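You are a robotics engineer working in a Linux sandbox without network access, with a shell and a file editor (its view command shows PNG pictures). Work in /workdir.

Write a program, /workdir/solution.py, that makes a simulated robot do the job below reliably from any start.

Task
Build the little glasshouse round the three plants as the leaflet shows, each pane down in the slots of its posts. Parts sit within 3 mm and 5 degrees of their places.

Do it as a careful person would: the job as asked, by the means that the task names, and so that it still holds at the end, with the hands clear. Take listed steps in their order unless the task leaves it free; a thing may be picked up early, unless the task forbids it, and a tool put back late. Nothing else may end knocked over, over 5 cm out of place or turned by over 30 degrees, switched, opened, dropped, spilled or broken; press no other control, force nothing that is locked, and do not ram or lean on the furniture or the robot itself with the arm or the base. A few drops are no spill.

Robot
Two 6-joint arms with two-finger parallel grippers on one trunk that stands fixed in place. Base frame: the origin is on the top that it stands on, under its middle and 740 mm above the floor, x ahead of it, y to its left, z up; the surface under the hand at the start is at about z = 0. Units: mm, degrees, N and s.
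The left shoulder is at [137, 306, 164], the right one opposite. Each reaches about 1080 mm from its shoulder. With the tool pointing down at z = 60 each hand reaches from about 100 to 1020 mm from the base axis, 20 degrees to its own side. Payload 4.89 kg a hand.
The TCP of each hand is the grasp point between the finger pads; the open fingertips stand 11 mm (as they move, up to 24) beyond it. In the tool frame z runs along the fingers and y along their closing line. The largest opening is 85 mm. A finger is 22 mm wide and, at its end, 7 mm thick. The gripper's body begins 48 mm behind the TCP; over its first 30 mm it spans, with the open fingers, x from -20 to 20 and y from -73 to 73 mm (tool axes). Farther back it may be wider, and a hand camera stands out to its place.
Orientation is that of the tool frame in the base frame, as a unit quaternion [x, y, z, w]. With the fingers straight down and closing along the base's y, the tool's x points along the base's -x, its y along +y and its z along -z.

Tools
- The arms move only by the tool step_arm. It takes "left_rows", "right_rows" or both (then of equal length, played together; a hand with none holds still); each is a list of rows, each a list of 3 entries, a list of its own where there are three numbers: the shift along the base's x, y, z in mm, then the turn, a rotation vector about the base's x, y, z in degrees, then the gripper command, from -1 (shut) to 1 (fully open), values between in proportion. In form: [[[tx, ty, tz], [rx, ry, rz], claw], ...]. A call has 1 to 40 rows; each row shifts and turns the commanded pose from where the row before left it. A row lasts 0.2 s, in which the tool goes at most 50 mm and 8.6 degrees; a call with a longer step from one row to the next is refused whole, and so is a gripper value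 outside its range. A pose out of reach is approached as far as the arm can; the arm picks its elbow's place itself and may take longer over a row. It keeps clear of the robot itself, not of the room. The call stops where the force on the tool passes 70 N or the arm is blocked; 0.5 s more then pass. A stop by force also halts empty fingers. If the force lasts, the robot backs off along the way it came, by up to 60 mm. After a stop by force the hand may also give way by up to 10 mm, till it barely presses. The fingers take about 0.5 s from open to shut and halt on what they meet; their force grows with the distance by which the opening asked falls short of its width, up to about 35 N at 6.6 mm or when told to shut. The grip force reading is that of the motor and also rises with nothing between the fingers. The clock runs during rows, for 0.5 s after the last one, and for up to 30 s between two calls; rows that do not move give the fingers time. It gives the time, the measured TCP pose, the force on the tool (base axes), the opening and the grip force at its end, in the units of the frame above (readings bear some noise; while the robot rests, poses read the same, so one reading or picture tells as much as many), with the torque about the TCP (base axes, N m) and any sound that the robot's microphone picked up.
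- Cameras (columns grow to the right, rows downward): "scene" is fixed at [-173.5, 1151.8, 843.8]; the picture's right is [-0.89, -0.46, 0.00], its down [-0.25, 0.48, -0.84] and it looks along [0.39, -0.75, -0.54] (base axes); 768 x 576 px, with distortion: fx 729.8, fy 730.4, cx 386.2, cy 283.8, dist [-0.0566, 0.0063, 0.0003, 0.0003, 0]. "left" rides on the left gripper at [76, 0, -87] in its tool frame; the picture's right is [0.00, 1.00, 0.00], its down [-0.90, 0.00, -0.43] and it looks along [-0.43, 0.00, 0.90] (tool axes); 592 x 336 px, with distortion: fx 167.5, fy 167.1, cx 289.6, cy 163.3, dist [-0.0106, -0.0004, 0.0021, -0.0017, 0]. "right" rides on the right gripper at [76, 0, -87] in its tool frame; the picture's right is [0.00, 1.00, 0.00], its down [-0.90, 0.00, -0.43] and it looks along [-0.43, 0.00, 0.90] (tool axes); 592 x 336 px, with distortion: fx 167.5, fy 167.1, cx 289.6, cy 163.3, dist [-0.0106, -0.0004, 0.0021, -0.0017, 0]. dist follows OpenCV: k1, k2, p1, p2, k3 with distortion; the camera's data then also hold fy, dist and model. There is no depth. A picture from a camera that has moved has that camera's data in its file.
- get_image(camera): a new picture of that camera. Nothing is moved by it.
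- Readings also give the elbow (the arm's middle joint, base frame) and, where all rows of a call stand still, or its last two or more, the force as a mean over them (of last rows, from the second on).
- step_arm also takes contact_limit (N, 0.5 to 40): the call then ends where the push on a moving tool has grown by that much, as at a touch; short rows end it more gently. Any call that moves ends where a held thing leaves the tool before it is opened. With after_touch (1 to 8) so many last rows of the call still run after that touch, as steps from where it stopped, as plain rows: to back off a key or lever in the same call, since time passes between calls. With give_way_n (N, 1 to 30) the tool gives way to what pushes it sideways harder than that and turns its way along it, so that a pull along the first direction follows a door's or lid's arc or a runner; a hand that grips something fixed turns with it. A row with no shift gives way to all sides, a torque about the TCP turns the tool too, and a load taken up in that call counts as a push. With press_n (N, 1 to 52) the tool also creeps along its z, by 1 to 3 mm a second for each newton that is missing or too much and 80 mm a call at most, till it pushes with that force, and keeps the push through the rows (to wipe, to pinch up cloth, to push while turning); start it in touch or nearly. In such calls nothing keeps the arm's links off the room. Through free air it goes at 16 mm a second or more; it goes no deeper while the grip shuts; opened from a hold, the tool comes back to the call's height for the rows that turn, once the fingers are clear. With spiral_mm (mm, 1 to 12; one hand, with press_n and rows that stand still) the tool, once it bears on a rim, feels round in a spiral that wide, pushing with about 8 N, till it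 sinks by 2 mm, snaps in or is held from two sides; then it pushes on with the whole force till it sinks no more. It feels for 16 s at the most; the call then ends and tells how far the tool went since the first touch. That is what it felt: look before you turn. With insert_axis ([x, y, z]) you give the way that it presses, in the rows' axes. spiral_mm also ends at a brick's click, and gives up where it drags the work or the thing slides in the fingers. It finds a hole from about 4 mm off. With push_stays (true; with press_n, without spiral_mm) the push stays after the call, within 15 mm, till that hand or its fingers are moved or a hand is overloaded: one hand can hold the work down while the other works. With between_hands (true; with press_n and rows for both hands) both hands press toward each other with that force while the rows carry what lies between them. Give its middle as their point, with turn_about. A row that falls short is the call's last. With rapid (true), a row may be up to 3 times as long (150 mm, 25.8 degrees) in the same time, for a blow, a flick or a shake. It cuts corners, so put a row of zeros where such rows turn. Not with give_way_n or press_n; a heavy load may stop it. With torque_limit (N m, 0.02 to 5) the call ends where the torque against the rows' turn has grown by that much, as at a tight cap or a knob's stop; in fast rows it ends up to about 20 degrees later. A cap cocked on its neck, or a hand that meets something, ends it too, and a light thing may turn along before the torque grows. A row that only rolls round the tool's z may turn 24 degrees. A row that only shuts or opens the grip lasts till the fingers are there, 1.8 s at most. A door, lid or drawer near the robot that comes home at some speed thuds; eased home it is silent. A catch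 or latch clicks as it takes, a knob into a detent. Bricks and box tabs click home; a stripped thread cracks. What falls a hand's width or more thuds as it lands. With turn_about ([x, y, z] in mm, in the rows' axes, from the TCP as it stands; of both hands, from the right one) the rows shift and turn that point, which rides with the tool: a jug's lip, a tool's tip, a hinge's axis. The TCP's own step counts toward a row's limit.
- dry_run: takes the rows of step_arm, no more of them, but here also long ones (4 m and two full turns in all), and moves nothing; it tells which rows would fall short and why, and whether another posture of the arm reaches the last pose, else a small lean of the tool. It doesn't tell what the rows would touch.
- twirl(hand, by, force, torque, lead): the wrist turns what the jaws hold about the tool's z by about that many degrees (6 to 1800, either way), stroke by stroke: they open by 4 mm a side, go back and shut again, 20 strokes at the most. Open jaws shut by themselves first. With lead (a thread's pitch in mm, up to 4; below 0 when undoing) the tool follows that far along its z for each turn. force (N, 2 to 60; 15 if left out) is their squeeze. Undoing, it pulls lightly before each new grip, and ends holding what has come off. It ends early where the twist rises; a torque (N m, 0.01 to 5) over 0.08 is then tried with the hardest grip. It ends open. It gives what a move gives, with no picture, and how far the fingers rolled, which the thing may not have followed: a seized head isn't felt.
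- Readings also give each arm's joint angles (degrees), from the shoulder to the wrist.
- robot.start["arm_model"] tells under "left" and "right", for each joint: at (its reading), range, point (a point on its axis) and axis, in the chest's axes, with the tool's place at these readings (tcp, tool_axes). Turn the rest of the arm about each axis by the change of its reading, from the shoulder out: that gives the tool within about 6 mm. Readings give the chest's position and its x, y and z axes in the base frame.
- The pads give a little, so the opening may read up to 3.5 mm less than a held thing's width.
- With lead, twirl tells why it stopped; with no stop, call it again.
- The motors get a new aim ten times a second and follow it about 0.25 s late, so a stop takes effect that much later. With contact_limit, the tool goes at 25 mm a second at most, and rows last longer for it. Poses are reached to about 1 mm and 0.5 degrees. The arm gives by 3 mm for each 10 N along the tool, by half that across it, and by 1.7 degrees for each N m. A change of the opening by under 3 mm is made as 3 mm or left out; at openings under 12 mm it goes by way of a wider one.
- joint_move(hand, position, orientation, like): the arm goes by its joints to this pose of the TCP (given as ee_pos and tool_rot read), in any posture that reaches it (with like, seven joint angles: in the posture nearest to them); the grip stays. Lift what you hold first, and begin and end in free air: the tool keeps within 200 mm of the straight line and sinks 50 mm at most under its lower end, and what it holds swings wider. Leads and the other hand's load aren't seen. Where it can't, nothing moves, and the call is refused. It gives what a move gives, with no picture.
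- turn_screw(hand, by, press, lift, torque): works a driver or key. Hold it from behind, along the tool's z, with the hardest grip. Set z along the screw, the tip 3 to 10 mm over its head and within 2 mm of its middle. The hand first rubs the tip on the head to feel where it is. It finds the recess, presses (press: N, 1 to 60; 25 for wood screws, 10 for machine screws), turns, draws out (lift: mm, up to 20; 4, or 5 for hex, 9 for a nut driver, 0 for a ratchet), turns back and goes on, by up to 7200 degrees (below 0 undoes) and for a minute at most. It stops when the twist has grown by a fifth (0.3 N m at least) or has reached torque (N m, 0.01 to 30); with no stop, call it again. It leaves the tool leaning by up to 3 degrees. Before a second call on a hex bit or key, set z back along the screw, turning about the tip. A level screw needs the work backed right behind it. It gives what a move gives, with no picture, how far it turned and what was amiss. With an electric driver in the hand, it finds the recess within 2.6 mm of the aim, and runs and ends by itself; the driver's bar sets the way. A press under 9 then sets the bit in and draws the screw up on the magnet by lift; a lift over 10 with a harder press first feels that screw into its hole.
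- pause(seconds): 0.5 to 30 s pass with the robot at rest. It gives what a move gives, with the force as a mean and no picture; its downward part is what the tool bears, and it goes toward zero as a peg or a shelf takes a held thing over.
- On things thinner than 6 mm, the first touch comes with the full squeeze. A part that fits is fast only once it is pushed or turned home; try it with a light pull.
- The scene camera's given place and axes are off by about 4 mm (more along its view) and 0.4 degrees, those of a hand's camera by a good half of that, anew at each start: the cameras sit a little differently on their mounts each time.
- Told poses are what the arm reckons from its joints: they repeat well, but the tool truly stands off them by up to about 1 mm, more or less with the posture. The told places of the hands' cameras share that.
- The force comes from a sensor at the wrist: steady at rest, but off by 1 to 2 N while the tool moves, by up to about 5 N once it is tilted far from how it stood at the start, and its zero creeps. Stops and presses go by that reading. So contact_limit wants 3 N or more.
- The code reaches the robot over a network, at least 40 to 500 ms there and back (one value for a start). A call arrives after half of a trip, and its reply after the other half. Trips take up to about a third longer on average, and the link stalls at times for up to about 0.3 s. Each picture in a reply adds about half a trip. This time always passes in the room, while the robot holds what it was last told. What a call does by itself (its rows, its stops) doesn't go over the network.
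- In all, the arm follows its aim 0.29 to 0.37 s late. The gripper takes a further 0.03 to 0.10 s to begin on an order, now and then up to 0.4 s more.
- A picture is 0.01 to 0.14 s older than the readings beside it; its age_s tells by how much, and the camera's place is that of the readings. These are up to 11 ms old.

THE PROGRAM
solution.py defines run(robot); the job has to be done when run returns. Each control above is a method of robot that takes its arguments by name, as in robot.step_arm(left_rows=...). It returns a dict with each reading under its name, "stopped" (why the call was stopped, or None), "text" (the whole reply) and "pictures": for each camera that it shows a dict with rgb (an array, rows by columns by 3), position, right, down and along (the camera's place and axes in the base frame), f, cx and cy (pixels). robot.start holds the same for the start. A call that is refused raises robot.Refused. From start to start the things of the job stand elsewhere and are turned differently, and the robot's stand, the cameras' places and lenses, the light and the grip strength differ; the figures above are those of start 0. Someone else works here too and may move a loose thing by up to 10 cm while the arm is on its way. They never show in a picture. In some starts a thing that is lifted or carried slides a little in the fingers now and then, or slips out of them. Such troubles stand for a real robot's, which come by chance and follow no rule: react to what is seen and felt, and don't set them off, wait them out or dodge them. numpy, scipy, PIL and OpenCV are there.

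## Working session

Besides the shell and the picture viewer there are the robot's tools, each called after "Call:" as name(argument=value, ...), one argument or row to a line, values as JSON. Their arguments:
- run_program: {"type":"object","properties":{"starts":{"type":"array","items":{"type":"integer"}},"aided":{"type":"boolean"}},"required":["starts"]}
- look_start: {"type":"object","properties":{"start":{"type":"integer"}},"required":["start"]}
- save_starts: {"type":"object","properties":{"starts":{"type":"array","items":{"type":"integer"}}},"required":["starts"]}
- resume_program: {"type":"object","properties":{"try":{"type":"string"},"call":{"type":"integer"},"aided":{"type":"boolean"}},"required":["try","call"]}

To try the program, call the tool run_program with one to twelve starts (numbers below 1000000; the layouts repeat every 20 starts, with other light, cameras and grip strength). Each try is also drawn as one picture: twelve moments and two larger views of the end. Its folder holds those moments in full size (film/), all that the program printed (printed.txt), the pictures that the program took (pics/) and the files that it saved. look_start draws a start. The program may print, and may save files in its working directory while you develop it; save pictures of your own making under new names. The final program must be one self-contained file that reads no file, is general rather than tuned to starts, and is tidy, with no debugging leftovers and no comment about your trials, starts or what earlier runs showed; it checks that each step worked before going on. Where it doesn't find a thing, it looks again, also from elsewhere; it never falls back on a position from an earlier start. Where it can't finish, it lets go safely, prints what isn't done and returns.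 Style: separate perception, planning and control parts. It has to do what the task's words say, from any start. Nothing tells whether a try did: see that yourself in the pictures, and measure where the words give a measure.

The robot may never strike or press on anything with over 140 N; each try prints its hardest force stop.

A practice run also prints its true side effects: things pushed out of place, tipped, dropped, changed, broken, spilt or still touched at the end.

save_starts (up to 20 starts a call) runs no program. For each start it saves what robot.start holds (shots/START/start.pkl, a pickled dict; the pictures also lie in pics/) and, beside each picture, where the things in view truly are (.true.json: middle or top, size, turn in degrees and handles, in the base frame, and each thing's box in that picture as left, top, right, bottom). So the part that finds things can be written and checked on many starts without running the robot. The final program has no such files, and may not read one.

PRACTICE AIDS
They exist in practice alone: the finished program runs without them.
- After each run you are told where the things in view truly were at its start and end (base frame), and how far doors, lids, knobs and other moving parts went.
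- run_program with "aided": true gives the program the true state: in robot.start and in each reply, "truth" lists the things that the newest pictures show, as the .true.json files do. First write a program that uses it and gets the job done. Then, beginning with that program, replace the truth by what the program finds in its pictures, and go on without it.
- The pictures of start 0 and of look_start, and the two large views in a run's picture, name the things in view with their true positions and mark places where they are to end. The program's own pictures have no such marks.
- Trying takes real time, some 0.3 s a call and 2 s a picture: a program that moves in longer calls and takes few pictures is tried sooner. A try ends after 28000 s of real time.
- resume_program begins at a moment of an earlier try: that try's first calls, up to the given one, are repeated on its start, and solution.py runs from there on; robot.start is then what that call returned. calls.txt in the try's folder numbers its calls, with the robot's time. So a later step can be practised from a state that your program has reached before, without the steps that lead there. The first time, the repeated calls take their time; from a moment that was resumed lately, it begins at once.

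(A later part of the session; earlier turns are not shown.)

```bash
cd /workdir && cat src/a_head.py src/b_shapes.py src/c_parts.py
```

```text
"""Builds the little glasshouse round its three plants.

The steps are those of the leaflet: pots, corner posts, long panes, short panes, eaves frame and
roof. Each part is found with a hand camera, measured again in the fingers, lowered into its
place by touch, and looked at once more before the next one is fetched.

Units are mm, degrees and N. A pose is a 4 x 4 matrix. A part's own frame has its origin under
its middle, with x along its length and z up. The hand's frame has its origin at the TCP, with
z up the wrist and y along the closing line, so that the camera rides on its -x side.
"""

import contextlib
import itertools
import math
from collections import Counter
from dataclasses import dataclass

import cv2
import numpy as np
from scipy.optimize import least_squares
from scipy.spatial import cKDTree
from scipy.spatial.distance import cdist
from scipy.spatial.transform import Rotation

# ======================================================================================
# Geometry
# ======================================================================================


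def pose(x=0.0, y=0.0, z=0.0, yaw=0.0):
    return motion([x, y, z, 0, 0, yaw])


def motion(step):
    """The pose for a shift and a rotation vector, given as six numbers."""
    matrix = np.eye(4)
    matrix[:3, :3] = Rotation.from_rotvec(np.radians(step[3:])).as_matrix()
    matrix[:3, 3] = step[:3]
    return matrix


def turn_about(point, x=0.0, y=0.0):
    return pose(*point) @ motion([0, 0, 0, x, y, 0]) @ np.linalg.inv(pose(*point))


def difference(first, second):
    """The six numbers that lead from the first pose to the second, in the first one's axes."""
    step = np.linalg.inv(first) @ second
    return np.r_[step[:3, 3], np.degrees(Rotation.from_matrix(step[:3, :3]).as_rotvec())]


def apply(matrix, points):
    return np.asarray(points, float) @ matrix[:3, :3].T + matrix[:3, 3]


def yaw_of(matrix):
    return math.degrees(math.atan2(matrix[1, 0], matrix[0, 0]))


def tilt_of(matrix):
    return math.degrees(math.acos(min(1.0, matrix[2, 2])))


def at_height(matrix, z):
    return pose(z=z - matrix[2, 3]) @ matrix


def distance(first, second):
    """The level distance between two poses."""
    return float(np.linalg.norm(first[:2, 3] - second[:2, 3]))


def level_gap(points, others):
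    """The least level distance between two sets of points."""
    return float(cdist(np.asarray(points)[:, :2], others[:, :2]).min())


def track(poses, spacing=30.0):
    """Closely spaced poses along the straight lines that join the given ones."""
    dense = [poses[0]]
    for start, goal in zip(poses, poses[1:]):
        step = difference(start, goal)
        count = max(1, math.ceil(np.linalg.norm(step[:3]) / spacing))
        dense += [start @ motion(step * (k + 1) / count) for k in range(count)]
    return dense


def wrap(angle, period=360.0):
    return (angle + period / 2) % period - period / 2


def ramp(value, zero, one):
    return np.clip((value - zero) / (one - zero), 0.0, 1.0)


def line(start, end, spacing=4.0):
    """Samples along an edge: each row holds a point and the edge's direction."""
    start, end = np.array(start, float), np.array(end, float)
    length = np.linalg.norm(end - start)
    count = max(2, round(length / spacing))
    points = start + np.outer((np.arange(count) + 1) / (count + 1), end - start)
    return np.hstack([points, np.tile((end - start) / length, (count, 1))])


def outline(corners, z, spacing=4.0):
    pairs = zip(corners, corners[1:] + corners[:1])
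    return np.vstack([line((*a, z), (*b, z), spacing) for a, b in pairs])


def mirrored(quarter):
    """The corners of a doubly symmetric polygon, from those in its first quadrant."""
    half = quarter + [(-x, y) for x, y in reversed(quarter)]
    return half + [(-x, -y) for x, y in half]


def rectangle(half_x, half_y, z, spacing=4.0):
    return outline(mirrored([(half_x, half_y)]), z, spacing)


def circle(radius, z, count=32):
    angle = np.arange(count) * 2 * np.pi / count
    cos, sin, zero = np.cos(angle), np.sin(angle), np.zeros(count)
    return np.stack([radius * cos, radius * sin, zero + z, -sin, cos, zero], axis=1)


def area(half_x, half_y, z, spacing=8.0):
    """Points that cover a level rectangle."""
    xs, ys = (np.linspace(-h, h, 1 + round(2 * h / spacing)) for h in (half_x, half_y))
    return np.array([(x, y, z) for x in xs for y in ys])


def repeated(samples, offsets):
    """Copies of points or edge samples at several level offsets."""
    padding = samples.shape[1] - 2
    return np.vstack([samples + np.pad(np.array(o, float), (0, padding)) for o in offsets])


# ======================================================================================
# What the things look like
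# ======================================================================================


@dataclass(eq=False)
class Shape:
    """The look of a thing, in its own frame."""

    edges: np.ndarray  # samples of the edges that show from above
    patches: list  # (colour or "edge", weight, samples); a negative weight speaks against it
    period: float  # it looks the same after this turn; 0 if it is round
    foot: float = 0.0  # the height of its foot before the build
    edge_weight: float = 1.0  # how much the edges count beside the patches
    ink: tuple = None  # how the colour changes into the thing; its outlines run anticlockwise
    depth: float = 0.0  # how far that colour reaches down its sides


GREEN_INK = (-1.3, 2.0, -0.7)
SOCKETS = [(-85, -55), (85, -55), (85, 55), (-85, 55)]
WELLS = [(-52, 0), (0, 0), (52, 0)]
NAMEPLATE = line((-30, -75, 12), (30, -75, 12))[:, :3]

PLINTH = Shape(
    edges=rectangle(105, 75, 24),
    patches=[("slate", 1.0, area(95, 65, 24, 12)), ("slate", -1.0, rectangle(122, 92, 24, 12))],
    period=180,
)

LEAFLET_LEAN = 0.505  # how far its face leans back for each mm of height
LEAFLET = Shape(
    edges=np.vstack([line((0, -210, 0), (0, 210, 0), 10)]),
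    patches=[("pale", 0.5, repeated(area(0, 200, z), [(12 + LEAFLET_LEAN * z, 0)])) for z in (0, 60)]
    + [("pale", -0.5, repeated(area(0, 200, 0), [(-14, 0)]))]
    + [("pale", -0.5, repeated(area(10, 5, 0), [(16, -226), (16, 226)]))],
    period=360,
    edge_weight=0.5,
)


def pot_shape(own, ink):
    """A pot is told from the others by the colour of its wall, the white one by its plant."""
    wall, plant = np.vstack([circle(17, 12), circle(19, 28)]), area(8, 8, 52, 4)
    marks = [("maroon", 0.8, plant), ("yellow", 2.5, wall), ("blue", 3.0, wall)]
    patches = [(colour, weight * (1 if colour == own else -1), at) for colour, weight, at in marks]
    return Shape(circle(20, 45), patches + [("dark", 0.5, circle(17, 45))], period=0, ink=ink)


def lying_pot_shape(own):
    """A pot on its side, with its plant towards +x."""
    sides = [line((-21, s * 16.5, 19), (19, s * 21.5, 19), 2) for s in (-1, 1)]
    beside = repeated(area(12, 0, 19, 4), [(-4, -27), (-4, 27)])
    behind, plant = (repeated(area(2, 8, 19, 4), [(x, 0)]) for x in (-33, 29))
    patches = [
        (own, 1.5, repeated(area(16, 12, 19, 4), [(-2, 0)])),
        (own, -1.5, np.vstack([beside, behind, plant])),
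        ("wood", -0.6, plant),
        ("wood", 0.3, behind),
    ]
    return Shape(np.vstack([*sides, line((-22, -12, 16), (-22, 12, 16))]), patches, period=360)


POST_TOP = mirrored([(4.4, 3.2), (9.4, 3.2), (9.4, 9.4), (3.2, 9.4), (3.2, 4.4)])
POST_CORNERS = repeated(area(1, 1, 126, 2), [(0, 0)] + mirrored([(6.3, 6.3)]))
POST = Shape(
    edges=outline(POST_TOP, 126, 2),
    patches=[("metal", 0.5, POST_CORNERS), ("metal", -0.5, rectangle(16, 16, 126))],
    period=90,
    foot=7,
)
LYING_POST = Shape(
    edges=rectangle(63, 9.7, 20),
    patches=[("metal", 0.6, area(58, 6, 20, 6)), ("metal", -0.6, rectangle(72, 20, 20))],
    period=180,
    edge_weight=0.4,
)
POST_FOOT = Shape(line((-10, 8, 0), (-10, -8, 0), 0.5), [], period=360, ink=(0.6, 0.6, 0.6))


def pane_shape(half_length):
    ends = [line((s * half_length, -s, 99), (s * half_length, s, 99), 0.25) for s in (-1, 1)]
    rail = np.vstack([rectangle(half_length, 2, 99), *ends])
    beyond = repeated(area(6, 0, 99, 2), [(-half_length - 12, 0), (half_length + 12, 0)])
    patches = [
        ("green", 1.0, area(half_length - 2, 0, 99, 3)),
        ("green", -0.7, repeated(area(half_length, 0, 99), [(0, -8), (0, 8)])),
        ("green", -1.2, beyond),
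        ("edge", 0.6, rectangle(half_length + 1, 3, 16)),  # its slot in the rack
    ]
    return Shape(rail, patches, period=180, foot=6, edge_weight=0.5, ink=GREEN_INK, depth=5.5)


FRAME_OUTSIDE = [(91, 40.5), (99.5, 40.5), (99.5, 69.5), (70.5, 69.5), (70.5, 61)]
FRAME_INSIDE = [(79, 40.5), (70.5, 40.5), (70.5, 49)]
FRAME = Shape(
    edges=np.vstack([outline(mirrored(FRAME_OUTSIDE), 16), outline(mirrored(FRAME_INSIDE)[::-1], 16)]),
    patches=[
        ("green", 0.6, rectangle(85, 55, 16)),
        ("green", 0.4, repeated(area(8, 8, 16), SOCKETS)),
        ("green", -1.0, area(60, 32, 16)),
    ],
    period=180,
    edge_weight=0.5,
    ink=GREEN_INK,
)

RIDGE = np.vstack([line((s * 36, y, 58.5), (s * 90, y, 58.5)) for s in (-1, 1) for y in (-3, 3)])
ROOF = Shape(
    edges=np.vstack([rectangle(94.7, 64.7, 12.7), RIDGE, rectangle(24.5, 6.6, 78, 3)]),
    patches=[("yellow", 1.0, area(20, 3, 78, 4)), ("green", 1.0, rectangle(92, 62, 12.7))],
    period=180,
)

POST_TOPS = repeated(outline(POST_TOP, 132, 2), SOCKETS)
PLINTH_WITH_POSTS = Shape(np.vstack([PLINTH.edges, POST_TOPS]), [], period=180)
PLINTH_WITH_FRAME = Shape(np.vstack([PLINTH.edges, FRAME.edges + (0, 0, 124, 0, 0, 0)]), [], period=180)


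# ======================================================================================
# The parts and the steps
# ======================================================================================

LEAN = 40  # of a hand that takes a lying part in order to stand it up
PADS = (0, 0, -18)  # where the fingertips bear on what they hold


class Setback(Exception):
    """Something did not go as planned; the step may be tried again."""


@dataclass(eq=False)
class Part:
    """A kind of part, and how it is handled."""

    name: str
    shape: Shape
    top: np.ndarray  # points on its upper surface
    least_score: float  # that a search must give it from close by
    grips: list  # poses of the hand in the part's frame
    opening: float  # of the fingers, to reach round it and to let it go
    width: float  # what the opening reads while it is held
    entry: float  # how deep it goes into its seat
    play: tuple  # how far it may shift and turn in the fingers, as far as the camera can tell
    closing: float = 0.0  # the opening that is asked for to hold it
    push: float = 8.0  # N
    covers: bool = False  # whether it hides the plinth from a camera above it
    stand: np.ndarray = None  # points on the stand that it comes in
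    lying: "Lying" = None  # the same part on its side

    @property
    def slack(self):
        """Up to this height above its seat it is surely in it, and not on its rim."""
        return min(0.55 * self.entry, 32)


@dataclass(eq=False)
class Lying(Part):
    """A part that has fallen on its side, with its upper end towards +x."""

    upright: np.ndarray = None  # the frame that it has when it stands
    righting_grips: list = None  # by which it can be stood up


def both_ways(*hands):
    """The grips with the camera on either side."""
    return [hand @ pose(yaw=yaw) for hand in hands for yaw in (0, 180)]


def leaning(x):
    """A hand that takes a lying part at this x and leans out over the nearer end."""
    return motion([x, 0, 26, 0, math.copysign(LEAN, x), 0])


def pot(name, colour, mark, ink):
    handling = dict(opening=62, width=43, entry=18, play=(0, 0.5, 0, 0, 0, 0), closing=39, push=7)
    rolled = [turn_about((0, 0, 21), x=roll) @ pose(15, 0, 37) for roll in (-25, 25)]
    lying = Lying(
        name=name,
        shape=lying_pot_shape(colour),
        top=repeated(area(30, 20, 42), [(8, 0)]),
        least_score=1.9,
        grips=both_ways(pose(15, 0, 25), *rolled),
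        upright=motion([-22, 0, 16, 0, 82, 0]),
        righting_grips=both_ways(leaning(16)),
        **handling,
    )
    shape = pot_shape(mark, ink)
    return Part(name, shape, area(20, 20, 65), 1.1, [pose(z=42)], lying=lying, **handling)


def post(name):
    handling = dict(opening=40, width=20, entry=18, play=(0, 0.7, 5, 0, 0, 0.5))
    lying = Lying(
        name=name,
        shape=LYING_POST,
        top=area(63, 10, 20),
        least_score=0.65,
        grips=both_ways(*(pose(x, 0, 25) for x in (0, -40, 40)), leaning(-50), leaning(50)),
        upright=motion([-63, 0, 10, 0, 90, 0]),
        righting_grips=both_ways(leaning(45)),
        **handling,
    )
    top, holder = area(10, 10, 126), area(25, 25, 22)
    return Part(name, POST, top, 0.7, [pose(z=101)], stand=holder, lying=lying, **handling)


def pane(name, half_length):
    handling = dict(opening=14, width=4, entry=108, play=(0, 1, 0, 0, 0, 1), push=5)
    shape, top = pane_shape(half_length), area(half_length, 2, 99)
    return Part(name, shape, top, 0.5, [pose(z=90)], stand=area(90, 25, 22), **handling)


POTS = [
    pot("white pot", "pale", "maroon", ink=(-0.5, -0.5, -0.5)),
    pot("yellow pot", "yellow", "yellow", ink=(-0.7, -0.4, 0.9)),
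    pot("blue pot", "blue", "blue", ink=(1.0, 0.0, -1.2)),
]
CORNER_POST = post("corner post")
LONG_WALL = pane("long pane", 79)
SHORT_WALL = pane("short pane", 49)
EAVES_FRAME = Part(
    name="eaves frame",
    shape=FRAME,
    top=area(99, 69, 16),
    least_score=0.7,
    grips=[pose(y=55, z=25.5), pose(y=-55, z=25.5)],
    opening=36,
    width=12,
    entry=8,
    play=(1, 1, 5, 2, 5, 1),
    covers=True,
)
GABLED_ROOF = Part(
    name="roof",
    shape=ROOF,
    top=np.vstack([area(95, 65, 35), area(95, 30, 60), area(25, 7, 78)]),
    least_score=0.9,
    grips=[pose(z=84)],
    opening=40,
    width=14,
    entry=7,
    play=(1, 1, 5, 2, 2, 1),
    covers=True,
)
PLINTH_TOP = area(105, 75, 24)
LEAFLET_FACE = np.vstack([area(0, 210, z) + (LEAFLET_LEAN * z, 0, 0) for z in range(0, 270, 15)])


@dataclass(eq=False)
class Step:
    """One step of the leaflet."""

    part: Part
    place: np.ndarray  # in the plinth's frame
    guide: Shape  # what shows where that place is, once the earlier steps are done


STEPS = [
    *[Step(part, pose(*well, 6), PLINTH) for part, well in zip(POTS, WELLS)],
    *[Step(CORNER_POST, pose(*socket, 6), PLINTH) for socket in SOCKETS],
    *[Step(LONG_WALL, pose(0, y, 24), PLINTH_WITH_POSTS) for y in (-55, 55)],
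    *[Step(SHORT_WALL, pose(x, 0, 24, 90), PLINTH_WITH_POSTS) for x in (-85, 85)],
    Step(EAVES_FRAME, pose(z=124), PLINTH_WITH_POSTS),
    Step(GABLED_ROOF, pose(z=133), PLINTH_WITH_FRAME),
]


@dataclass(eq=False)
class Item:
    """A part where it was last seen."""

    part: Part
    pose: np.ndarray
    lies: bool = False

    @property
    def form(self):
        return self.part.lying if self.lies else self.part

    def top(self):
        return apply(self.pose, self.form.top)
```

```bash
cd /workdir && cat src/d_percept.py
```

```text
# ======================================================================================
# Perception
# ======================================================================================

WORK_AREA = ((70, 680), (-540, 620))  # the part of the table within the arms' reach
RIGHT_FOOT_EDGE = -500  # the right arm stands on the table, so that reaches at least this far
CAMERA_IN_HAND = (-76, 0, 87)
MOUNT_SPREAD = (3, 3, 3, 0.4, 0.4, 0.4)  # how far a camera may sit from its told pose
SHIFT_AND_TURN = (5, 5, 0, 0, 0, 15)  # how far a pose from a search may be off
FOOT_HEIGHTS = (0, 7, 22)  # a fallen part may rest on the table, in a hole or on a stand
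FINGERTIP_ROW = 180  # the gripper shows only below this row of a hand camera's picture


class Camera:
    """A hand camera, with what has been learnt about its mount and its colour cast."""

    def __init__(self):
        self.mount = np.zeros(6)  # correction of its told pose, in its own axes
        self.calibrated = False
        self.table_colours = []

    def table_colour(self):
        return np.median(self.table_colours, axis=0)


class View:
    """One picture of a hand camera."""

    def __init__(self, camera, picture, hand, gap):
        self.camera, self.picture, self.hand, self.gap = camera, picture, hand, gap
        self.position = apply(hand, CAMERA_IN_HAND)
        self.axes = np.array([picture[key] for key in ("right", "down", "along")], float)
        rgb = cv2.GaussianBlur(np.asarray(picture["rgb"], np.float32), (0, 0), 0.6)
        self._note_table_colour(rgb)
        self.image = ((rgb + 2) / (camera.table_colour() + 2)).astype(np.float32)
        self.slopes = [cv2.Scharr(self.image, -1, *order) / 32 for order in ((1, 0), (0, 1))]
        self.colours = self._classify()
        self.open_view = self._mask_gripper()

    def _note_table_colour(self, rgb):
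        pixels = self.project(area(230, 450, 0, 10) + (330, 0, 0))
        inside = (pixels >= 0).all(axis=1) & (pixels < (rgb.shape[1], FINGERTIP_ROW)).all(axis=1)
        seen = rgb[pixels[inside, 1].astype(int), pixels[inside, 0].astype(int)]
        if len(seen) > 50:
            ranked = seen[np.argsort(seen.sum(axis=1))]
            self.camera.table_colours.append(np.median(ranked[len(seen) // 2 :], axis=0))

    def _classify(self):
        """How well each pixel fits each colour, judged against the wood of the table."""
        red, green, blue = np.moveaxis(np.log(self.image), 2, 0)
        light, warm, tint = (red + green + blue) / 3, red - blue, green - (red + blue) / 2
        neutral = ramp(np.abs(tint + 0.03), 0.14, 0.07) * ramp(warm, -0.6, -0.45)
        return {
            "wood": ramp(np.abs(tint), 0.1, 0.04) * ramp(warm, -0.14, -0.06),
            "slate": neutral * ramp(warm, -0.12, -0.22) * ramp(light, -0.1, -0.3),
            "pale": neutral * ramp(warm, -0.06, -0.14) * ramp(light, -0.6, -0.35),
            "metal": neutral * ramp(warm, -0.06, -0.18) * ramp(light, -0.9, -0.6),
            "green": ramp(tint - 0.5 * np.maximum(warm, 0), 0.04, 0.16),
            "yellow": ramp(warm, 0.3, 0.6) * ramp(tint, 0.06, 0.16),
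            "brass": ramp(warm, 0.1, 0.4),
            "blue": ramp(warm, -0.36, -0.52) * ramp(tint, 0.06, 0.0),
            "maroon": ramp(tint, -0.08, -0.18) * ramp(light, -0.4, -0.7),
            "dark": ramp(light, -0.3, -0.8),
        }

    def _mask_gripper(self):
        """1 where the picture shows the room, 0 on the gripper and along the border."""
        mask = np.zeros(self.image.shape[:2], np.float32)
        mask[3:-3, 3:-3] = 1
        inner, top = 0.65 * self.gap, FINGERTIP_ROW
        finger = [(inner - 2, top), (inner + 22, top), (inner + 42, 224), (inner + 85, 226)]
        finger += [(250, 336), (0, 336), (0, 268), (inner - 2, 268)]
        middle = self.picture["cx"] + 1.3 * self.camera.mount[0]
        for side in (-1, 1):
            cv2.fillPoly(mask, [np.int32([(middle + side * u, v) for u, v in finger])], 0)
        return mask

    def project(self, points, mount=None):
        """The pixels of points in the base frame; points behind the camera land far outside."""
        mount = self.camera.mount if mount is None else mount
        local = apply(motion(mount), (points - self.position) @ self.axes.T)
        depth = np.maximum(local[..., 2], 1e-3)
        x, y = (np.clip(local[..., axis] / depth, -3, 3) for axis in (0, 1))
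        k1, k2, p1, p2, k3 = self.picture["dist"]
        r2 = x * x + y * y
        radial = 1 + r2 * (k1 + r2 * (k2 + r2 * k3))
        u = x * radial + 2 * p1 * x * y + p2 * (r2 + 2 * x * x)
        v = y * radial + p1 * (r2 + 2 * y * y) + 2 * p2 * x * y
        lens = self.picture
        return np.stack([lens["f"] * u + lens["cx"], lens["fy"] * v + lens["cy"]], axis=-1)

    def silhouette(self, shape, where):
        """A shape's edge samples, moved down to the lower edge of the sides that face the camera."""
        edges = shape.edges.copy()
        to_camera = apply(np.linalg.inv(where), self.position) - edges[:, :3]
        edges[np.cross(to_camera, edges[:, 3:])[:, 2] > 0, 2] -= shape.depth
        return edges

    def project_edges(self, edges, where):
        """The pixels and pixel normals of a thing's edge samples."""
        pixels = self.project(apply(where, edges[:, :3]))
        along = self.project(apply(where, edges[:, :3] + edges[:, 3:])) - pixels
        along /= np.linalg.norm(along, axis=1, keepdims=True) + 1e-9
        return pixels, along[:, ::-1] * (1, -1)

    def contrast(self, pixels, normals, ink):
        """The change of colour per pixel along the normals: towards the ink's, or else any."""
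        by_u, by_v = (sample(slope, pixels, cv2.INTER_CUBIC) for slope in self.slopes)
        change = by_u * normals[..., :1] + by_v * normals[..., 1:]
        return np.linalg.norm(change, axis=-1) if ink is None else change @ ink

    def nearest_edges(self, pixels, normals, ink, reach):
        """For each sample, the strongest edge within reach along its normal, and its contrast."""
        offsets = np.arange(-reach, reach + 0.1, 0.25)
        probes = pixels[:, None] + normals[:, None] * offsets[:, None]
        profile = self.contrast(probes, normals[:, None], ink)
        peak = profile.argmax(axis=1)
        inner = np.clip(peak, 1, len(offsets) - 2)
        before, top, after = (profile[np.arange(len(peak)), inner + k] for k in (-1, 0, 1))
        bend = np.minimum(before - 2 * top + after, -1e-6)
        offset = offsets[inner] + 0.25 * np.clip(0.5 * (before - after) / bend, -1, 1)
        return pixels + normals * offset[:, None], top * (peak == inner)

    def shows(self, pixels):
        return sample(self.open_view, pixels) > 0.99

    def share(self, colour, points):
        """How much of the given points has this colour, or None if they are out of sight."""
        pixels = self.project(points)
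        shown = self.shows(pixels)
        return float(sample(self.colours[colour], pixels)[shown].mean()) if shown.any() else None


def sample(image, pixels, interpolation=cv2.INTER_LINEAR):
    grid = np.float32(pixels if pixels.ndim == 3 else pixels[None])
    values = cv2.remap(image, grid, None, interpolation)
    return values if pixels.ndim == 3 else values[0]


def edge_field(image):
    """Two maps that tell the direction of the edges in an image, as its doubled angle."""
    by_x, by_y = (cv2.Scharr(image, -1, *order) / 32 for order in ((1, 0), (0, 1)))
    xx, yy, xy = ((a * b).sum(axis=2) for a, b in ((by_x, by_x), (by_y, by_y), (by_x, by_y)))
    scale = xx + yy + 0.04**2
    return {"cos": (yy - xx) / scale, "sin": -2 * xy / scale}


def level_maps(views, xs, ys, z, names):
    """Maps of a level plane seen from above, as the mean over all views that show each spot."""
    points = np.stack([*np.meshgrid(xs, ys), np.full((len(ys), len(xs)), z)], axis=-1)
    sums, count = dict.fromkeys(names, 0), 0
    for view in views:
        pixels = view.project(points)
        shown = np.float32(view.shows(pixels))
        maps = edge_field(sample(view.image, pixels)) if "cos" in names else {}
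        for name in names:
            layer = maps[name] if name in maps else sample(view.colours[name], pixels)
            sums[name] = sums[name] + layer * shown
        count = count + shown
    return {name: np.float32(total / np.maximum(count, 1)) for name, total in sums.items()}


def template(shape, yaw):
    """What speaks for a shape at this yaw, as (map name, height, level points, weights)."""
    terms = []
    for look, weight, points in [("edge", shape.edge_weight, shape.edges), *shape.patches]:
        weights = np.full(len(points), weight / len(points))
        if look == "edge":
            angle = 2 * (np.arctan2(points[:, 4], points[:, 3]) + math.radians(yaw))
            terms += [("cos", weights * np.cos(angle), points), ("sin", weights * np.sin(angle), points)]
        else:
            terms.append((look, weights, points))
    for name, weights, points in terms:
        for z in np.unique(points[:, 2]):
            level = points[:, 2] == z
            yield name, z, apply(pose(yaw=yaw), points[level, :3])[:, :2], weights[level]


def search(shape, views, region, step, foot=None, yaws=None):
    """The best upright poses of a shape within a region, as (score, pose), best first."""
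    foot = shape.foot if foot is None else foot
    wanted, radius = {}, 0
    for name, z, points, _ in template(shape, 0):
        wanted.setdefault(z, set()).add(name)
        radius = max(radius, np.linalg.norm(points, axis=1).max())
    if yaws is None:
        yaws = np.arange(0, shape.period or 1, math.degrees(min(1.5 * step / radius, 0.15)))
    margin = math.ceil(radius / step) + 1
    xs, ys = (low + step * np.arange(-margin, (high - low) / step + margin) for low, high in region)
    maps = {z: level_maps(views, xs, ys, foot + z, names) for z, names in wanted.items()}

    scores = []
    for yaw in yaws:
        score = 0
        for name, z, points, weights in template(shape, yaw):
            cells = np.round(points / step).astype(int) + margin
            kernel = np.zeros((2 * margin + 1, 2 * margin + 1), np.float32)
            np.add.at(kernel, (cells[:, 1], cells[:, 0]), weights)
            score = score + cv2.matchTemplate(maps[z][name], kernel, cv2.TM_CCORR)
        scores.append(score)
    best, best_yaw = np.max(scores, axis=0), np.asarray(yaws)[np.argmax(scores, axis=0)]

    window = np.ones((2 * round(15 / step) + 1,) * 2, np.uint8)
    rows, columns = np.nonzero(best >= cv2.dilate(best, window))
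    peaks = sorted(zip(rows, columns), key=lambda cell: -best[cell])[:12]
    return [
        (float(best[r, c]), pose(xs[c + margin], ys[r + margin], foot, best_yaw[r, c]))
        for r, c in peaks
    ]


def around(where, radius):
    return [(middle - radius, middle + radius) for middle in where[:2, 3]]


def fit(shape, views, guess, spread, mount_spread=(0,) * 6, reaches=(3, 2, 1.5), masked=True):
    """Refines a pose so that the edge samples lie on the edges in the pictures.

    The spreads say how far each of the six numbers of the pose, and of the camera's mount, may
    be off; a zero holds it. Returns the pose, the mount and the share of samples that agree.
    """
    scale = np.r_[spread, mount_spread].astype(float)
    free = scale > 0

    def unpack(values):
        steps = np.zeros(12)
        steps[free] = values * scale[free]
        return guess @ motion(steps[:6]), views[0].camera.mount + steps[6:]

    def misses(values, matches):
        where, mount = unpack(values)
        return [
            ((view.project(apply(where, points), mount) - targets) * normals).sum(axis=1)
            for view, points, targets, normals, _ in matches
        ]

    def residuals(values, matches, weights):
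        return np.r_[np.concatenate(misses(values, matches)) * weights, values]

    values = np.zeros(free.sum())
    for reach in reaches:
        where, mount = unpack(values)
        matches = []
        for view in views:
            edges = view.silhouette(shape, where)
            _, normals = view.project_edges(edges, where)
            pixels = view.project(apply(where, edges[:, :3]), mount)
            shown = view.shows(pixels) | (not masked)
            if shown.any():
                targets, contrast = view.nearest_edges(pixels[shown], normals[shown], shape.ink, reach)
                matches.append((view, edges[shown, :3], targets, normals[shown], contrast))
        if not matches:
            return guess, views[0].camera.mount, 0.0
        contrast = np.concatenate([match[-1] for match in matches])
        for _ in range(3):
            miss = np.concatenate(misses(values, matches))
            weights = 1.5 * ramp(contrast, 0.01, 0.08) / np.sqrt(1 + (miss / (0.3 * reach)) ** 2)
            values = least_squares(residuals, values, args=(matches, weights), max_nfev=4).x
    agree = (np.abs(np.concatenate(misses(values, matches))) < 0.7) & (contrast > 0.02)
    return (*unpack(values), agree.sum() / max(len(agree), len(shape.edges) / 4))


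def best_fit(shape, view, guesses, spread, **options):
    """The best of the fits from several guesses, as (pose, share that agrees)."""
    fits = [fit(shape, [view], guess, spread, **options) for guess in guesses]
    where, _, agree = max(fits, key=lambda result: result[2])
    return where, agree


def fit_with_mount(shape, views, guess):
    """Fits a pose and the camera's mount together; returns both and the share that agrees."""
    camera, fits = views[0].camera, []
    for x, y in itertools.product((0, -4, 4), repeat=2):
        camera.mount = np.array([x, y, 0, 0, 0, 0], float)
        fits.append(fit(shape, views, guess, SHIFT_AND_TURN, MOUNT_SPREAD, reaches=(4, 3, 2, 1.5)))
    camera.mount = np.zeros(6)
    return max(fits, key=lambda result: result[2])


def table_edge(views):
    """The y at which the table ends on the right, where the wall begins."""
    xs, ys = np.arange(150, 450, 10), np.arange(RIGHT_FOOT_EDGE, -800, -5)
    wood = level_maps(views, xs, ys, 0, ["wood"])["wood"].mean(axis=1)
    return float(ys[np.argmax(np.cumsum(wood - 0.35))])


def nameplate_side(views, plinth):
    """The plinth's pose with its nameplate towards -y, or None if the views leave that open."""
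    options, shares = [plinth, plinth @ pose(yaw=180)], []
    for option in options:
        seen = []
        for view in views:
            to_camera = apply(np.linalg.inv(option), view.position) - NAMEPLATE.mean(axis=0)
            pixels_high = -16 * view.picture["f"] * to_camera[1] / (to_camera @ to_camera)
            if pixels_high > 2:
                seen.append(view.share("brass", apply(option, NAMEPLATE)))
        seen = [share for share in seen if share is not None]
        shares.append(np.mean(seen) if seen else 0.45)
    return options[np.argmax(shares)] if abs(shares[0] - shares[1]) > 0.25 else None


class Scene:
    """What is known about the things on the table, and how pictures add to it."""

    def __init__(self):
        self.steps = list(STEPS)  # still to do
        self.plinth = self.leaflet = None
        self.stands = []  # points on the posts' holder and the panes' rack
        self.loose = []
        self.last_fall = pose()  # where a part last slipped out of the fingers

    def due_steps(self):
        """The steps that may come next."""
        return [step for step in self.steps if step.part is self.steps[0].part]

    def due_items(self):
        return [item for item in self.loose if item.part is self.steps[0].part]

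    def tops(self, but=None):
        """Points on the leaflet and on top of the parts."""
        done = [step for step in STEPS if step not in self.steps]
        items = self.loose + [Item(step.part, self.plinth @ step.place) for step in done]
        tops = [item.top() for item in items if item is not but]
        return np.vstack([apply(self.leaflet, LEAFLET_FACE), *tops])

    def plinth_top(self):
        return apply(self.plinth, PLINTH_TOP)

    def obstacles(self, but=None):
        return np.vstack([self.tops(but), self.plinth_top(), *self.stands])

    def is_taken(self, where, but=None):
        """Whether another known thing stands at this spot."""
        return level_gap([where[:3, 3]], np.vstack([self.tops(but), self.plinth_top()])) < 12

    def is_possible(self, item):
        """Whether an item can be where it seems to be; a raised one must rest on something."""
        if item.pose[2, 3] <= item.form.shape.foot:
            return not self.is_taken(item.pose)
        rests = level_gap(item.top(), np.vstack([self.plinth_top(), *self.stands])) < 8
        return rests and level_gap([item.pose[:3, 3]], self.tops()) >= 12

    def find_leaflet(self, views):
        _, self.leaflet = search(LEAFLET, views, WORK_AREA, 5, yaws=range(-30, 31, 2))[0]

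    def spot_plinth(self, views):
        score, self.plinth = search(PLINTH, views, WORK_AREA, 5)[0]
        if score < 1.3:
            raise Setback("the plinth is not in sight")

    def search_plinth_nearby(self, views, step):
        yaws = yaw_of(self.plinth) + np.arange(-60, 61, 1.5)
        return search(PLINTH, views, around(self.plinth, 120), step, yaws=yaws)[0]

    def measure_plinth_and_mount(self, views):
        _, guess = self.search_plinth_nearby(views, 2)
        plinth, mount, agree = fit_with_mount(PLINTH, views, guess)
        if agree < 0.6:
            raise Setback("the plinth's edges do not show clearly")
        self.plinth, views[0].camera.mount = plinth, mount

    def orient_plinth(self, views):
        plinth = nameplate_side(views, self.plinth)
        if plinth is None:
            raise Setback("the plinth's nameplate is not in sight")
        self.plinth = plinth

    def follow_plinth(self, view):
        """Measures the plinth again; returns whether it showed."""
        score, found = self.search_plinth_nearby([view], 4)
        guesses = [self.plinth, found] if score > 1.4 else [self.plinth]
        where, agree = best_fit(self.steps[0].guide, view, guesses, (2, 2, 0, 0, 0, 1))
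        if agree > 0.4:
            self.plinth = where
        return agree > 0.4

    def find_loose_parts(self, views):
        """Notes the likeliest items for the steps that are left, the large ones first."""
        self.loose = []
        needed = Counter(step.part for step in self.steps)
        for part in sorted(needed, key=lambda part: -len(part.top)):
            possible = filter(self.is_possible, self.candidates(part, views))
            for item in itertools.islice(possible, needed[part]):
                self.loose.append(item)
        if not self.stands:
            racked = [item for item in self.loose if item.part.stand is not None]
            self.stands = [apply(at_height(item.pose, 0), item.part.stand) for item in racked]

    def candidates(self, part, views):
        """What looks like a part, the likeliest first; one that is due may have fallen."""
        postures, found = [(part, part.shape.foot)], []
        if self.stands and part.lying and part is self.steps[0].part:
            postures = itertools.product((part, part.lying), FOOT_HEIGHTS)
        for form, foot in postures:
            lies = form is part.lying
            for score, where in search(form.shape, views, WORK_AREA, 3 if lies else 2, foot):
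                if form is CORNER_POST.lying and difference(where, self.last_fall)[0] > 0:
                    where = where @ pose(yaw=180)  # its upper end has come down farthest away
                if score > 0.6 * form.least_score:
                    found.append((score, Item(part, where, lies)))
        return [item for _, item in sorted(found, key=lambda entry: -entry[0])]

    def sight(self, item, view):
        """Looks for an item at and round its last place; returns how far it was off."""
        if item.part in POTS:
            self.check_posture(item, view)
        shape, sure = item.form.shape, item.form.least_score
        likely = sure if item.lies else 0.6 * sure
        found = search(shape, [view], around(item.pose, 130), 1.5, foot=item.pose[2, 3])
        here = [at for score, at in found if score > likely and distance(at, item.pose) < 12]
        here += [at for score, at in found if score > sure and not self.is_taken(at, but=item)]
        if not here:
            self.loose.remove(item)
            raise Setback(f"the {item.part.name} is not where it was")
        nearest = min(here, key=lambda at: distance(at, item.pose))
        spread = SHIFT_AND_TURN if shape.period else (5, 5, 0, 0, 0, 0)
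        where, _ = best_fit(shape, view, [nearest], spread)
        turn = wrap(yaw_of(where) - yaw_of(item.pose), shape.period) if shape.period else 0
        moved = distance(where, item.pose) + abs(turn)
        item.pose = pose(*where[:3, 3], yaw_of(item.pose) + turn)
        return moved

    @staticmethod
    def check_posture(item, view):
        """Only from close by does it show for sure whether a pot stands or lies."""
        lying = item.part.lying
        score, where = search(lying.shape, [view], around(item.pose, 30), 1.5, item.pose[2, 3])[0]
        lies = score > lying.least_score
        if lies != item.lies:
            item.pose, item.lies = where if lies else item.pose, lies
            raise Setback(f"the {lying.name} {'lies on its side' if lies else 'is not lying there'}")

    def judge(self, step, view):
        """Whether a view shows the step's part in its place, and the pose that it shows."""
        part = step.part
        if not part.covers:
            self.follow_plinth(view)
        place = self.plinth @ step.place
        tilt = 2 if part.covers else 0
        spread = (2, 2, 0, 0, 0, 0) if part in POTS else (2, 2, 5, tilt, tilt, 2)
        guesses = [place @ pose(z=z) for z in ((0, 6, 12, 18) if spread[2] else (0,))]
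        where, agree = best_fit(part.shape, view, guesses, spread)
        if agree < 0.25:
            return False, place
        raised = (apply(where, part.top) - apply(place, part.top))[:, 2].max()
        return distance(where, place) < 3.5 and raised < min(part.slack, 10), where


@dataclass(eq=False)
class Load:
    """A part in the fingers."""

    item: Item  # as it was before it was taken
    in_hand: np.ndarray  # its pose in the hand's frame

    @property
    def part(self):
        return self.item.part

    def hand_for(self, where):
        return where @ np.linalg.inv(self.in_hand)

    def measure(self, view, spread):
        """Finds how the part sits in the fingers; it may have slid down or swung round."""
        drops = (0, -4, -8, -12) if spread[2] else (0,)
        swings = range(-20, 21, 5) if spread[4] > 2 else (0,)
        slides = [turn_about(PADS, y=swing) @ pose(z=z) for z in drops for swing in swings]
        guesses = [view.hand @ slide @ self.in_hand for slide in slides]
        is_post = self.part is CORNER_POST
        where, agree = best_fit(self.part.shape, view, guesses, spread, masked=not is_post)
        if is_post:
            where, _ = best_fit(POST_FOOT, view, [where], (1.5, 0, 0, 0, 0, 0))
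        if agree > 0.3:
            in_hand = np.linalg.inv(view.hand) @ where
            if tilt_of(in_hand) > 4:
                raise Setback(f"the {self.part.name} has swung round in the fingers")
            self.in_hand = in_hand
```

```bash
cd /workdir && cat src/e_plan.py src/f_control.py
```

```text
# ======================================================================================
# Planning
# ======================================================================================

CRUISE_HEIGHT = 265  # of the TCP; whatever it holds then passes over everything else
SKYLINE = 140  # nothing but the leaflet stands higher till the roof is on
TURNING_ZONE = ((280, -230), (480, 300))  # here a held part can swing clear of the robot
WRIST_RANGE = 163  # how far the hand may turn from the arm's heading
SPARE_ZONE = ((210, 490), (-220, 480))  # here a part may be put aside
LEAST_ROOM, SOME_ROOM = -6, 8  # round a hand that grips, and round a part that is put aside
WIDE_OPEN = 85


class Reach:
    """What the geometry of one arm allows."""

    WRIST_OFFSET, WRIST_BACK, WRIST_ABOVE, WRIST_RADIUS = 133.3, 100, 242, 65
    SHOULDER_HEIGHT, SHOULDER_OFFSET, SHOULDER_RADIUS = 164, 138, 85
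    UPPER_ARM, FOREARM, STRETCHED = 425, 392, 805

    def __init__(self, side):
        self.side, self.base = side, np.array([60.0, 420.0 * side])
        self.wall = RIGHT_FOOT_EDGE  # the y of an elbow that is about to touch the wall

    def heading(self, hand):
        """The way that the arm points, which is the hand's yaw in the middle of its range."""
        x, y = apply(hand, (0, 0, self.WRIST_ABOVE))[:2] - self.base
        offset = math.asin(min(1.0, self.WRIST_OFFSET / math.hypot(x, y)))
        return math.degrees(math.atan2(y, x) + self.side * offset)

    def wrist_turn(self, hand):
        return wrap(yaw_of(hand) - self.heading(hand))

    def shoulder(self, hand):
        """The frame that turns with the arm about its foot, at the height of the shoulder."""
        return pose(*self.base, self.SHOULDER_HEIGHT, self.heading(hand))

    def wrist_joints(self, hand):
        """Where the three joints of the wrist stand, from the hand's end to the forearm's."""
        left = self.shoulder(hand)[:3, 1]
        back = np.cross(hand[:3, 2], left)
        back *= self.WRIST_BACK / np.linalg.norm(back)
        first = apply(hand, (0, 0, self.WRIST_ABOVE))
        return np.cumsum([first, back, self.side * self.WRIST_OFFSET * left], axis=0)

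    def forearm_end(self, hand):
        """How far it stands ahead of the shoulder and above it."""
        return apply(np.linalg.inv(self.shoulder(hand)), self.wrist_joints(hand)[-1])[::2]

    def is_at_ease(self, hand):
        """Whether the arm is neither folded up nor stretched out."""
        return 190 < self.forearm_end(hand)[0] < 690

    def elbow_y(self, hand):
        ahead, rise = self.forearm_end(hand)
        span = math.hypot(ahead, rise)
        cosine = (self.UPPER_ARM**2 + span**2 - self.FOREARM**2) / (2 * self.UPPER_ARM * span)
        out = self.UPPER_ARM * math.cos(math.atan2(rise, ahead) + math.acos(min(1.0, cosine)))
        return apply(self.shoulder(hand), (out, 0, 0))[1]

    def spares_wall(self, poses):
        return all(self.elbow_y(hand) > self.wall + 25 for hand in track(poses))

    def spares_shoulder(self, poses, load):
        """Whether points that ride with the hand keep clear of the arm's own shoulder."""
        for hand in track(poses):
            shoulder = apply(self.shoulder(hand), [(0, -self.side * self.SHOULDER_OFFSET, 0)])
            if level_gap(apply(hand, load), shoulder) < self.SHOULDER_RADIUS:
                return False
        return True

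    def cruise(self, hand):
        """The upright hand at cruise height, or as high as the arm gets at this spot."""
        upright = pose(*hand[:2, 3], CRUISE_HEIGHT, yaw_of(hand))
        ahead, rise = self.forearm_end(upright)
        highest = math.sqrt(max(0.0, self.STRETCHED**2 - ahead**2))
        return pose(z=min(0.0, highest - rise)) @ upright

    def route(self, start, goal):
        """Poses that lead up from the start, across, and to cruise height above the goal."""
        turn = self.wrist_turn(goal) - self.wrist_turn(start)
        if distance(start, goal) < 130 and abs(turn) < 25:
            return [self.cruise(start), self.cruise(goal)]
        (leaving, first), (arriving, last) = self._way_out(start), self._way_out(goal)
        count = max(1, math.ceil(abs(last[2] - first[2]) / 60))
        turning = [pose(x, y, CRUISE_HEIGHT, yaw) for x, y, yaw in np.linspace(first, last, count + 1)]
        return leaving + turning + arriving[::-1]

    def _way_out(self, hand):
        """Poses on the way to the turning zone, and the x, y and unwrapped yaw on arrival."""
        spot = np.clip(hand[:2, 3], *TURNING_ZONE)
        heading = self.heading(pose(*spot))
        yaw = self.heading(hand) + self.wrist_turn(hand)
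        first = np.r_[hand[:2, 3], yaw]
        last = np.r_[spot, np.clip(yaw, heading - WRIST_RANGE, heading + WRIST_RANGE)]
        x, y, yaw = first + (last - first) * 50 / max(50.0, distance(hand, pose(*spot)))
        return [self.cruise(hand), self.cruise(pose(x, y, 0, yaw))], last


def clearance(hand, opening, obstacles):
    """The least distance between obstacle points and a hand that comes straight down."""
    boxes = [  # middle in x, half sizes in x and y, lower end
        (0, 11, opening / 2 + 14, -24),  # fingers
        (0, 20, opening / 2 + 31, 18),  # knuckles
        (0, 20, opening / 5 + 55, 45),  # links
        (0, 40, 45, 70),  # body
        (-72, 33, 30, 65),  # camera
    ]
    x, y, z = apply(np.linalg.inv(hand), obstacles).T
    return min(
        np.max([np.abs(x - middle) - half_x, np.abs(y) - half_y, low - z], axis=0).min()
        for middle, half_x, half_y, low in boxes
    )


def room_for(reach, hand, opening, obstacles):
    """How much room a hand has, and its wrist; none if that cannot turn so far."""
    if abs(reach.wrist_turn(hand)) > WRIST_RANGE - tilt_of(hand) / 2:
        return -math.inf
    solid = np.vstack([obstacles - (0, 0, depth) for depth in (0, 40, 80)])
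    round_wrist = cdist(reach.wrist_joints(hand), obstacles).min() - reach.WRIST_RADIUS
    return min(clearance(hand, opening, solid), round_wrist)


def low_route(route, obstacles):
    """The route for a hand with a pot, brought as far down as the things below it allow."""
    rings = [(50, -42), (80, 18), (130, 45)]  # out to each radius, the lower end of pot or hand
    hands = track([at_height(hand, 0) for hand in route])
    spots = np.array([hand[:2, 3] for hand in hands])
    away = np.linalg.norm(spots[:, None] - obstacles[:, :2], axis=2)
    least = np.full(len(spots), PLINTH_TOP[0, 2] - rings[0][1])
    for radius, low in rings:
        least = np.maximum(least, np.where(away < radius, obstacles[:, 2] - low, 0).max(axis=1))
    apart = np.linalg.norm(spots[:, None] - spots, axis=2)
    heights = 20 + (least - 1.5 * np.maximum(apart - 30, 0)).max(axis=1)
    return [at_height(hand, min(z, CRUISE_HEIGHT)) for hand, z in zip(hands, heights)]


def equivalents(where, period):
    """The poses in which a part looks the same."""
    return [where @ pose(yaw=yaw) for yaw in np.arange(0, 360, period or 10)]


def ranked_poses(reach, options, grip, opening, obstacles):
    """The best few poses of a part for the hand's room and its wrist, as (merit, pose)."""
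    ranked = []
    for option in options:
        hand = option @ grip
        room = room_for(reach, hand, opening, obstacles)
        if room > LEAST_ROOM:
            strain = 0.03 * abs(reach.wrist_turn(hand)) + tilt_of(hand)
            ranked.append((min(room, 40) + 5 * min(room - 5, 0) - strain, option))
    return sorted(ranked, key=lambda entry: -entry[0])[:4]


@dataclass(eq=False)
class Way:
    """How an item is to be moved: into its place for a step, or else aside."""

    item: Item
    source: np.ndarray  # the one of its equivalent poses that the grip refers to
    grip: np.ndarray
    goal: np.ndarray
    step: Step = None
    aside: Item = None  # what it then is


def transfers(reach, item, place, round_item, round_place):
    """Ways to move an item without tipping it over, best first, as (source, grip, goal)."""
    form, ways = item.form, []
    period = 360 if item.lies else form.shape.period
    for grip in form.grips:
        pairs = itertools.product(
            ranked_poses(reach, equivalents(item.pose, period), grip, form.opening, round_item),
            ranked_poses(reach, equivalents(place, period or 180), grip, form.opening, round_place),
        )
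        ways += [(a + b, source, grip, goal) for (a, source), (b, goal) in pairs]
    return [way[1:] for way in sorted(ways, key=lambda way: -way[0])]


def ways_to_places(reach, scene, items):
    """Ways to build in one of the items; first at the places that suit the other arm least."""
    other_foot = pose(*reach.base * (1, -1))
    places = [(step, scene.plinth @ step.place) for step in scene.due_steps()]
    places.sort(key=lambda entry: distance(entry[1], other_foot))
    for (step, place), item in itertools.product(places, items):
        for way in transfers(reach, item, place, scene.obstacles(item), scene.tops(item)):
            yield Way(item, *way, step=step)


def spare_spots(reach, form, grip, obstacles):
    """A few poses on the table with room for a part and for this grip on it, the best first."""
    tree, ranked = cKDTree(obstacles[:, :2]), []
    xs, ys = (range(low, high + 1, 20) for low, high in SPARE_ZONE)
    for x, y, yaw in itertools.product(xs, ys, range(0, 360, 45)):
        spot = pose(x, y, 0, yaw)
        room = tree.query(apply(spot, form.top)[:, :2])[0].min()
        if room > SOME_ROOM and reach.is_at_ease(spot @ grip):
            ranked.append((min(room, 50) - 0.05 * abs(reach.wrist_turn(spot @ grip)), spot))
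    spots = (spot for _, spot in sorted(ranked, key=lambda entry: -entry[0]))
    roomy = (at for at in spots if room_for(reach, at @ grip, form.opening, obstacles) > SOME_ROOM)
    return itertools.islice(roomy, 6)


def ways_to_stand_up(reach, item, obstacles):
    """The hand takes a lying item leaning one way, and sets it down leaning the other way."""
    form, to_lying = item.form, np.linalg.inv(item.form.upright)
    if item.pose[2, 3] > 0 or level_gap(item.top(), obstacles) < 4:
        return
    for grip in form.righting_grips:
        if room_for(reach, item.pose @ grip, form.opening, obstacles) > SOME_ROOM:
            for spot in spare_spots(reach, item.part, to_lying @ grip, obstacles):
                yield Way(item, item.pose, grip, spot @ to_lying, aside=Item(item.part, spot))


def ways_aside(reach, scene, items):
    """Ways to set an item on the bare table, upright if there is room for that manoeuvre."""
    for item in items:
        form, obstacles = item.form, scene.obstacles(item)
        if item.lies:
            yield from ways_to_stand_up(reach, item, obstacles)
        for next_grip in form.righting_grips if item.lies else form.grips:
            for spot in spare_spots(reach, form, next_grip, obstacles):
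                for way in transfers(reach, item, spot, obstacles, obstacles)[:3]:
                    yield Way(item, *way, aside=Item(item.part, way[-1], item.lies))


def agenda(scene):
    """What to try next, in this order, as (what yields ways, the items for it).

    A fallen part waits till its like are built in, which makes room, unless it is in their way.
    """
    lying = [item for item in scene.due_items() if item.lies]
    upright = [item for item in scene.due_items() if not item.lies]
    in_the_way = [item for item in lying if level_gap(item.top(), scene.plinth_top()) < 10]
    can_stand = [item for item in upright if item.part not in (LONG_WALL, SHORT_WALL)]
    options = [(ways_aside, in_the_way), (ways_to_places, upright), (ways_aside, lying + can_stand)]
    return [(ways, items) for ways, items in options if items]


def survey_poses(again):
    """Hand poses whose pictures together cover the work area; other ones for a second round."""
    spots = [(520, 330, 0), (330, 330, 15), (320, 60, 15), (300, -210, 15), (500, -210, 0), (520, 60, 0)]
    shift = (-25, -50, -30) if again else (0, 0, 0)
    return [motion(np.r_[np.add((x, y, 330), shift), 0, pitch, 0]) for x, y, pitch in spots]


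def calibration_poses(reach, plinth):
    """For each side of the plinth, poses that look across it; the first shows its face too."""
    sides = [plinth @ pose(z=175, yaw=yaw) for yaw in (0, 90, 180, 270)]
    offsets = [(30,), (-110, -80, 30)] * 2
    ordered = sorted(zip(sides, offsets), key=lambda entry: reach.wrist_turn(entry[0]))
    return [[side @ pose(x=x) for x in options] for side, options in ordered]


# ======================================================================================
# Control
# ======================================================================================

TOOL_TO_HAND = np.diag([-1.0, 1.0, -1.0])
PARKING_WAY = [  # x, y, z and yaw for the left arm; the right one mirrors them
    (480, 60, 400, 0),
    (380, 70, 600, -30),
    (200, 150, 680, -40),
    (55, 135, 690, -65),
]


class Arm:
    """One arm with its gripper and camera."""

    def __init__(self, robot, name):
        self.robot, self.name, self.reading = robot, name, robot.start
        self.reach = Reach(side=1 if name == "left" else -1)
        self.camera = Camera()
        self.opening = WIDE_OPEN
        self.bumps = 0

    @property
    def pose(self):
        matrix = pose(*self.reading[f"{self.name}_ee_pos"])
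        tool = Rotation.from_quat(self.reading[f"{self.name}_tool_rot"])
        matrix[:3, :3] = tool.as_matrix() @ TOOL_TO_HAND
        return matrix

    @property
    def gap(self):
        return self.reading[f"{self.name}_finger_gap"]

    def look(self):
        picture = self.robot.get_image(camera=self.name)["pictures"][self.name]
        return View(self.camera, picture, self.pose, self.gap)

    def _row(self, step=(0,) * 6):
        claw = min(1.0, self.opening / 42.6 - 1)
        return [[float(v) for v in step[:3]], [float(v) for v in step[3:]], claw]

    def _rows(self, poses, stride=40, turn=8):
        rows = []
        for start, goal in zip([self.pose, *poses], poses):
            shift = goal[:3, 3] - start[:3, 3]
            spin = Rotation.from_matrix(goal[:3, :3] @ start[:3, :3].T).as_rotvec(degrees=True)
            count = math.ceil(max(np.linalg.norm(shift) / stride, np.linalg.norm(spin) / turn))
            stages = np.round(np.linspace(0, np.r_[shift, spin], count + 1), 1)
            rows += [self._row(step) for step in np.diff(stages, axis=0) if step.any()]
        return rows

    def _play(self, rows, **options):
        """Plays rows; returns why they were stopped, or None."""
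        for first in range(0, len(rows), 40):
            batch = {f"{self.name}_rows": rows[first : first + 40]}
            try:
                self.reading = self.robot.step_arm(**batch, **options)
            except self.robot.Refused as refusal:
                raise Setback(f"a move was refused ({refusal})") from refusal
            if self.reading["stopped"]:
                return self.reading["stopped"]
        return None

    def can_follow(self, poses):
        if not self.reach.spares_wall([self.pose, *poses]):
            return False
        rows = self._rows(poses, stride=200, turn=65)
        reply = self.robot.dry_run(**{f"{self.name}_rows": rows[:40] or [self._row()]})
        return not any("short" in key for key in reply)

    def move(self, *poses, stride=40):
        """Goes through free air."""
        if not self.reach.spares_wall([self.pose, *poses]):
            raise Setback(f"the {self.name} elbow would come too near the wall")
        stopped = self._play(self._rows(poses, stride) + [self._row()])
        if stopped and "left the tool" in stopped:
            raise Setback("a part has slipped out of the fingers")
        if stopped:
            self.bumps += 1
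            raise Setback(f"the {self.name} arm was {stopped}")
        if np.linalg.norm(difference(self.pose, poses[-1])[:3]) > 10:
            raise Setback(f"the {self.name} arm fell short of its goal")

    def travel(self, goal):
        """Goes by way of cruise height to above the goal."""
        self.move(*self.reach.route(self.pose, goal))

    def come_above(self, hand, height):
        """Takes on the goal's place and lean up here, then goes down to that high above it."""
        self.move(at_height(hand, self.pose[2, 3]), pose(z=height) @ hand)

    def align(self, goal):
        """Takes out the last fraction of a millimetre."""
        for _ in range(4):
            error = np.abs(difference(self.pose, goal))
            if (error < (0.35, 0.35, 0.8, 0.2, 0.2, 0.2)).all():
                return
            self._play(self._rows([goal]) or [self._row()])

    def lower(self, height, force, stride=2):
        """Goes straight down to a height; returns whether a touch stopped it before."""
        rows = self._rows([at_height(self.pose, height)], stride)
        return self._play(rows, contact_limit=force) is not None

    def press(self, force, **options):
        self._play([self._row()] * 5, press_n=force, **options)

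    def set_opening(self, opening):
        if opening != self.opening:
            self.opening = opening
            self._play([self._row()])

    def holds(self, part):
        return abs(self.gap - part.width) < 2.2

    def _parking_way(self):
        side = self.reach.side
        return [pose(x, side * y, z, side * yaw) for x, y, z, yaw in PARKING_WAY]

    def park(self):
        """Folds the arm up high and turns its shoulder away from the table."""
        way = self._parking_way()
        self.move(*self.reach.route(self.pose, way[0])[:-2], *way)

    def unpark(self):
        self.move(*self._parking_way()[::-1])
```

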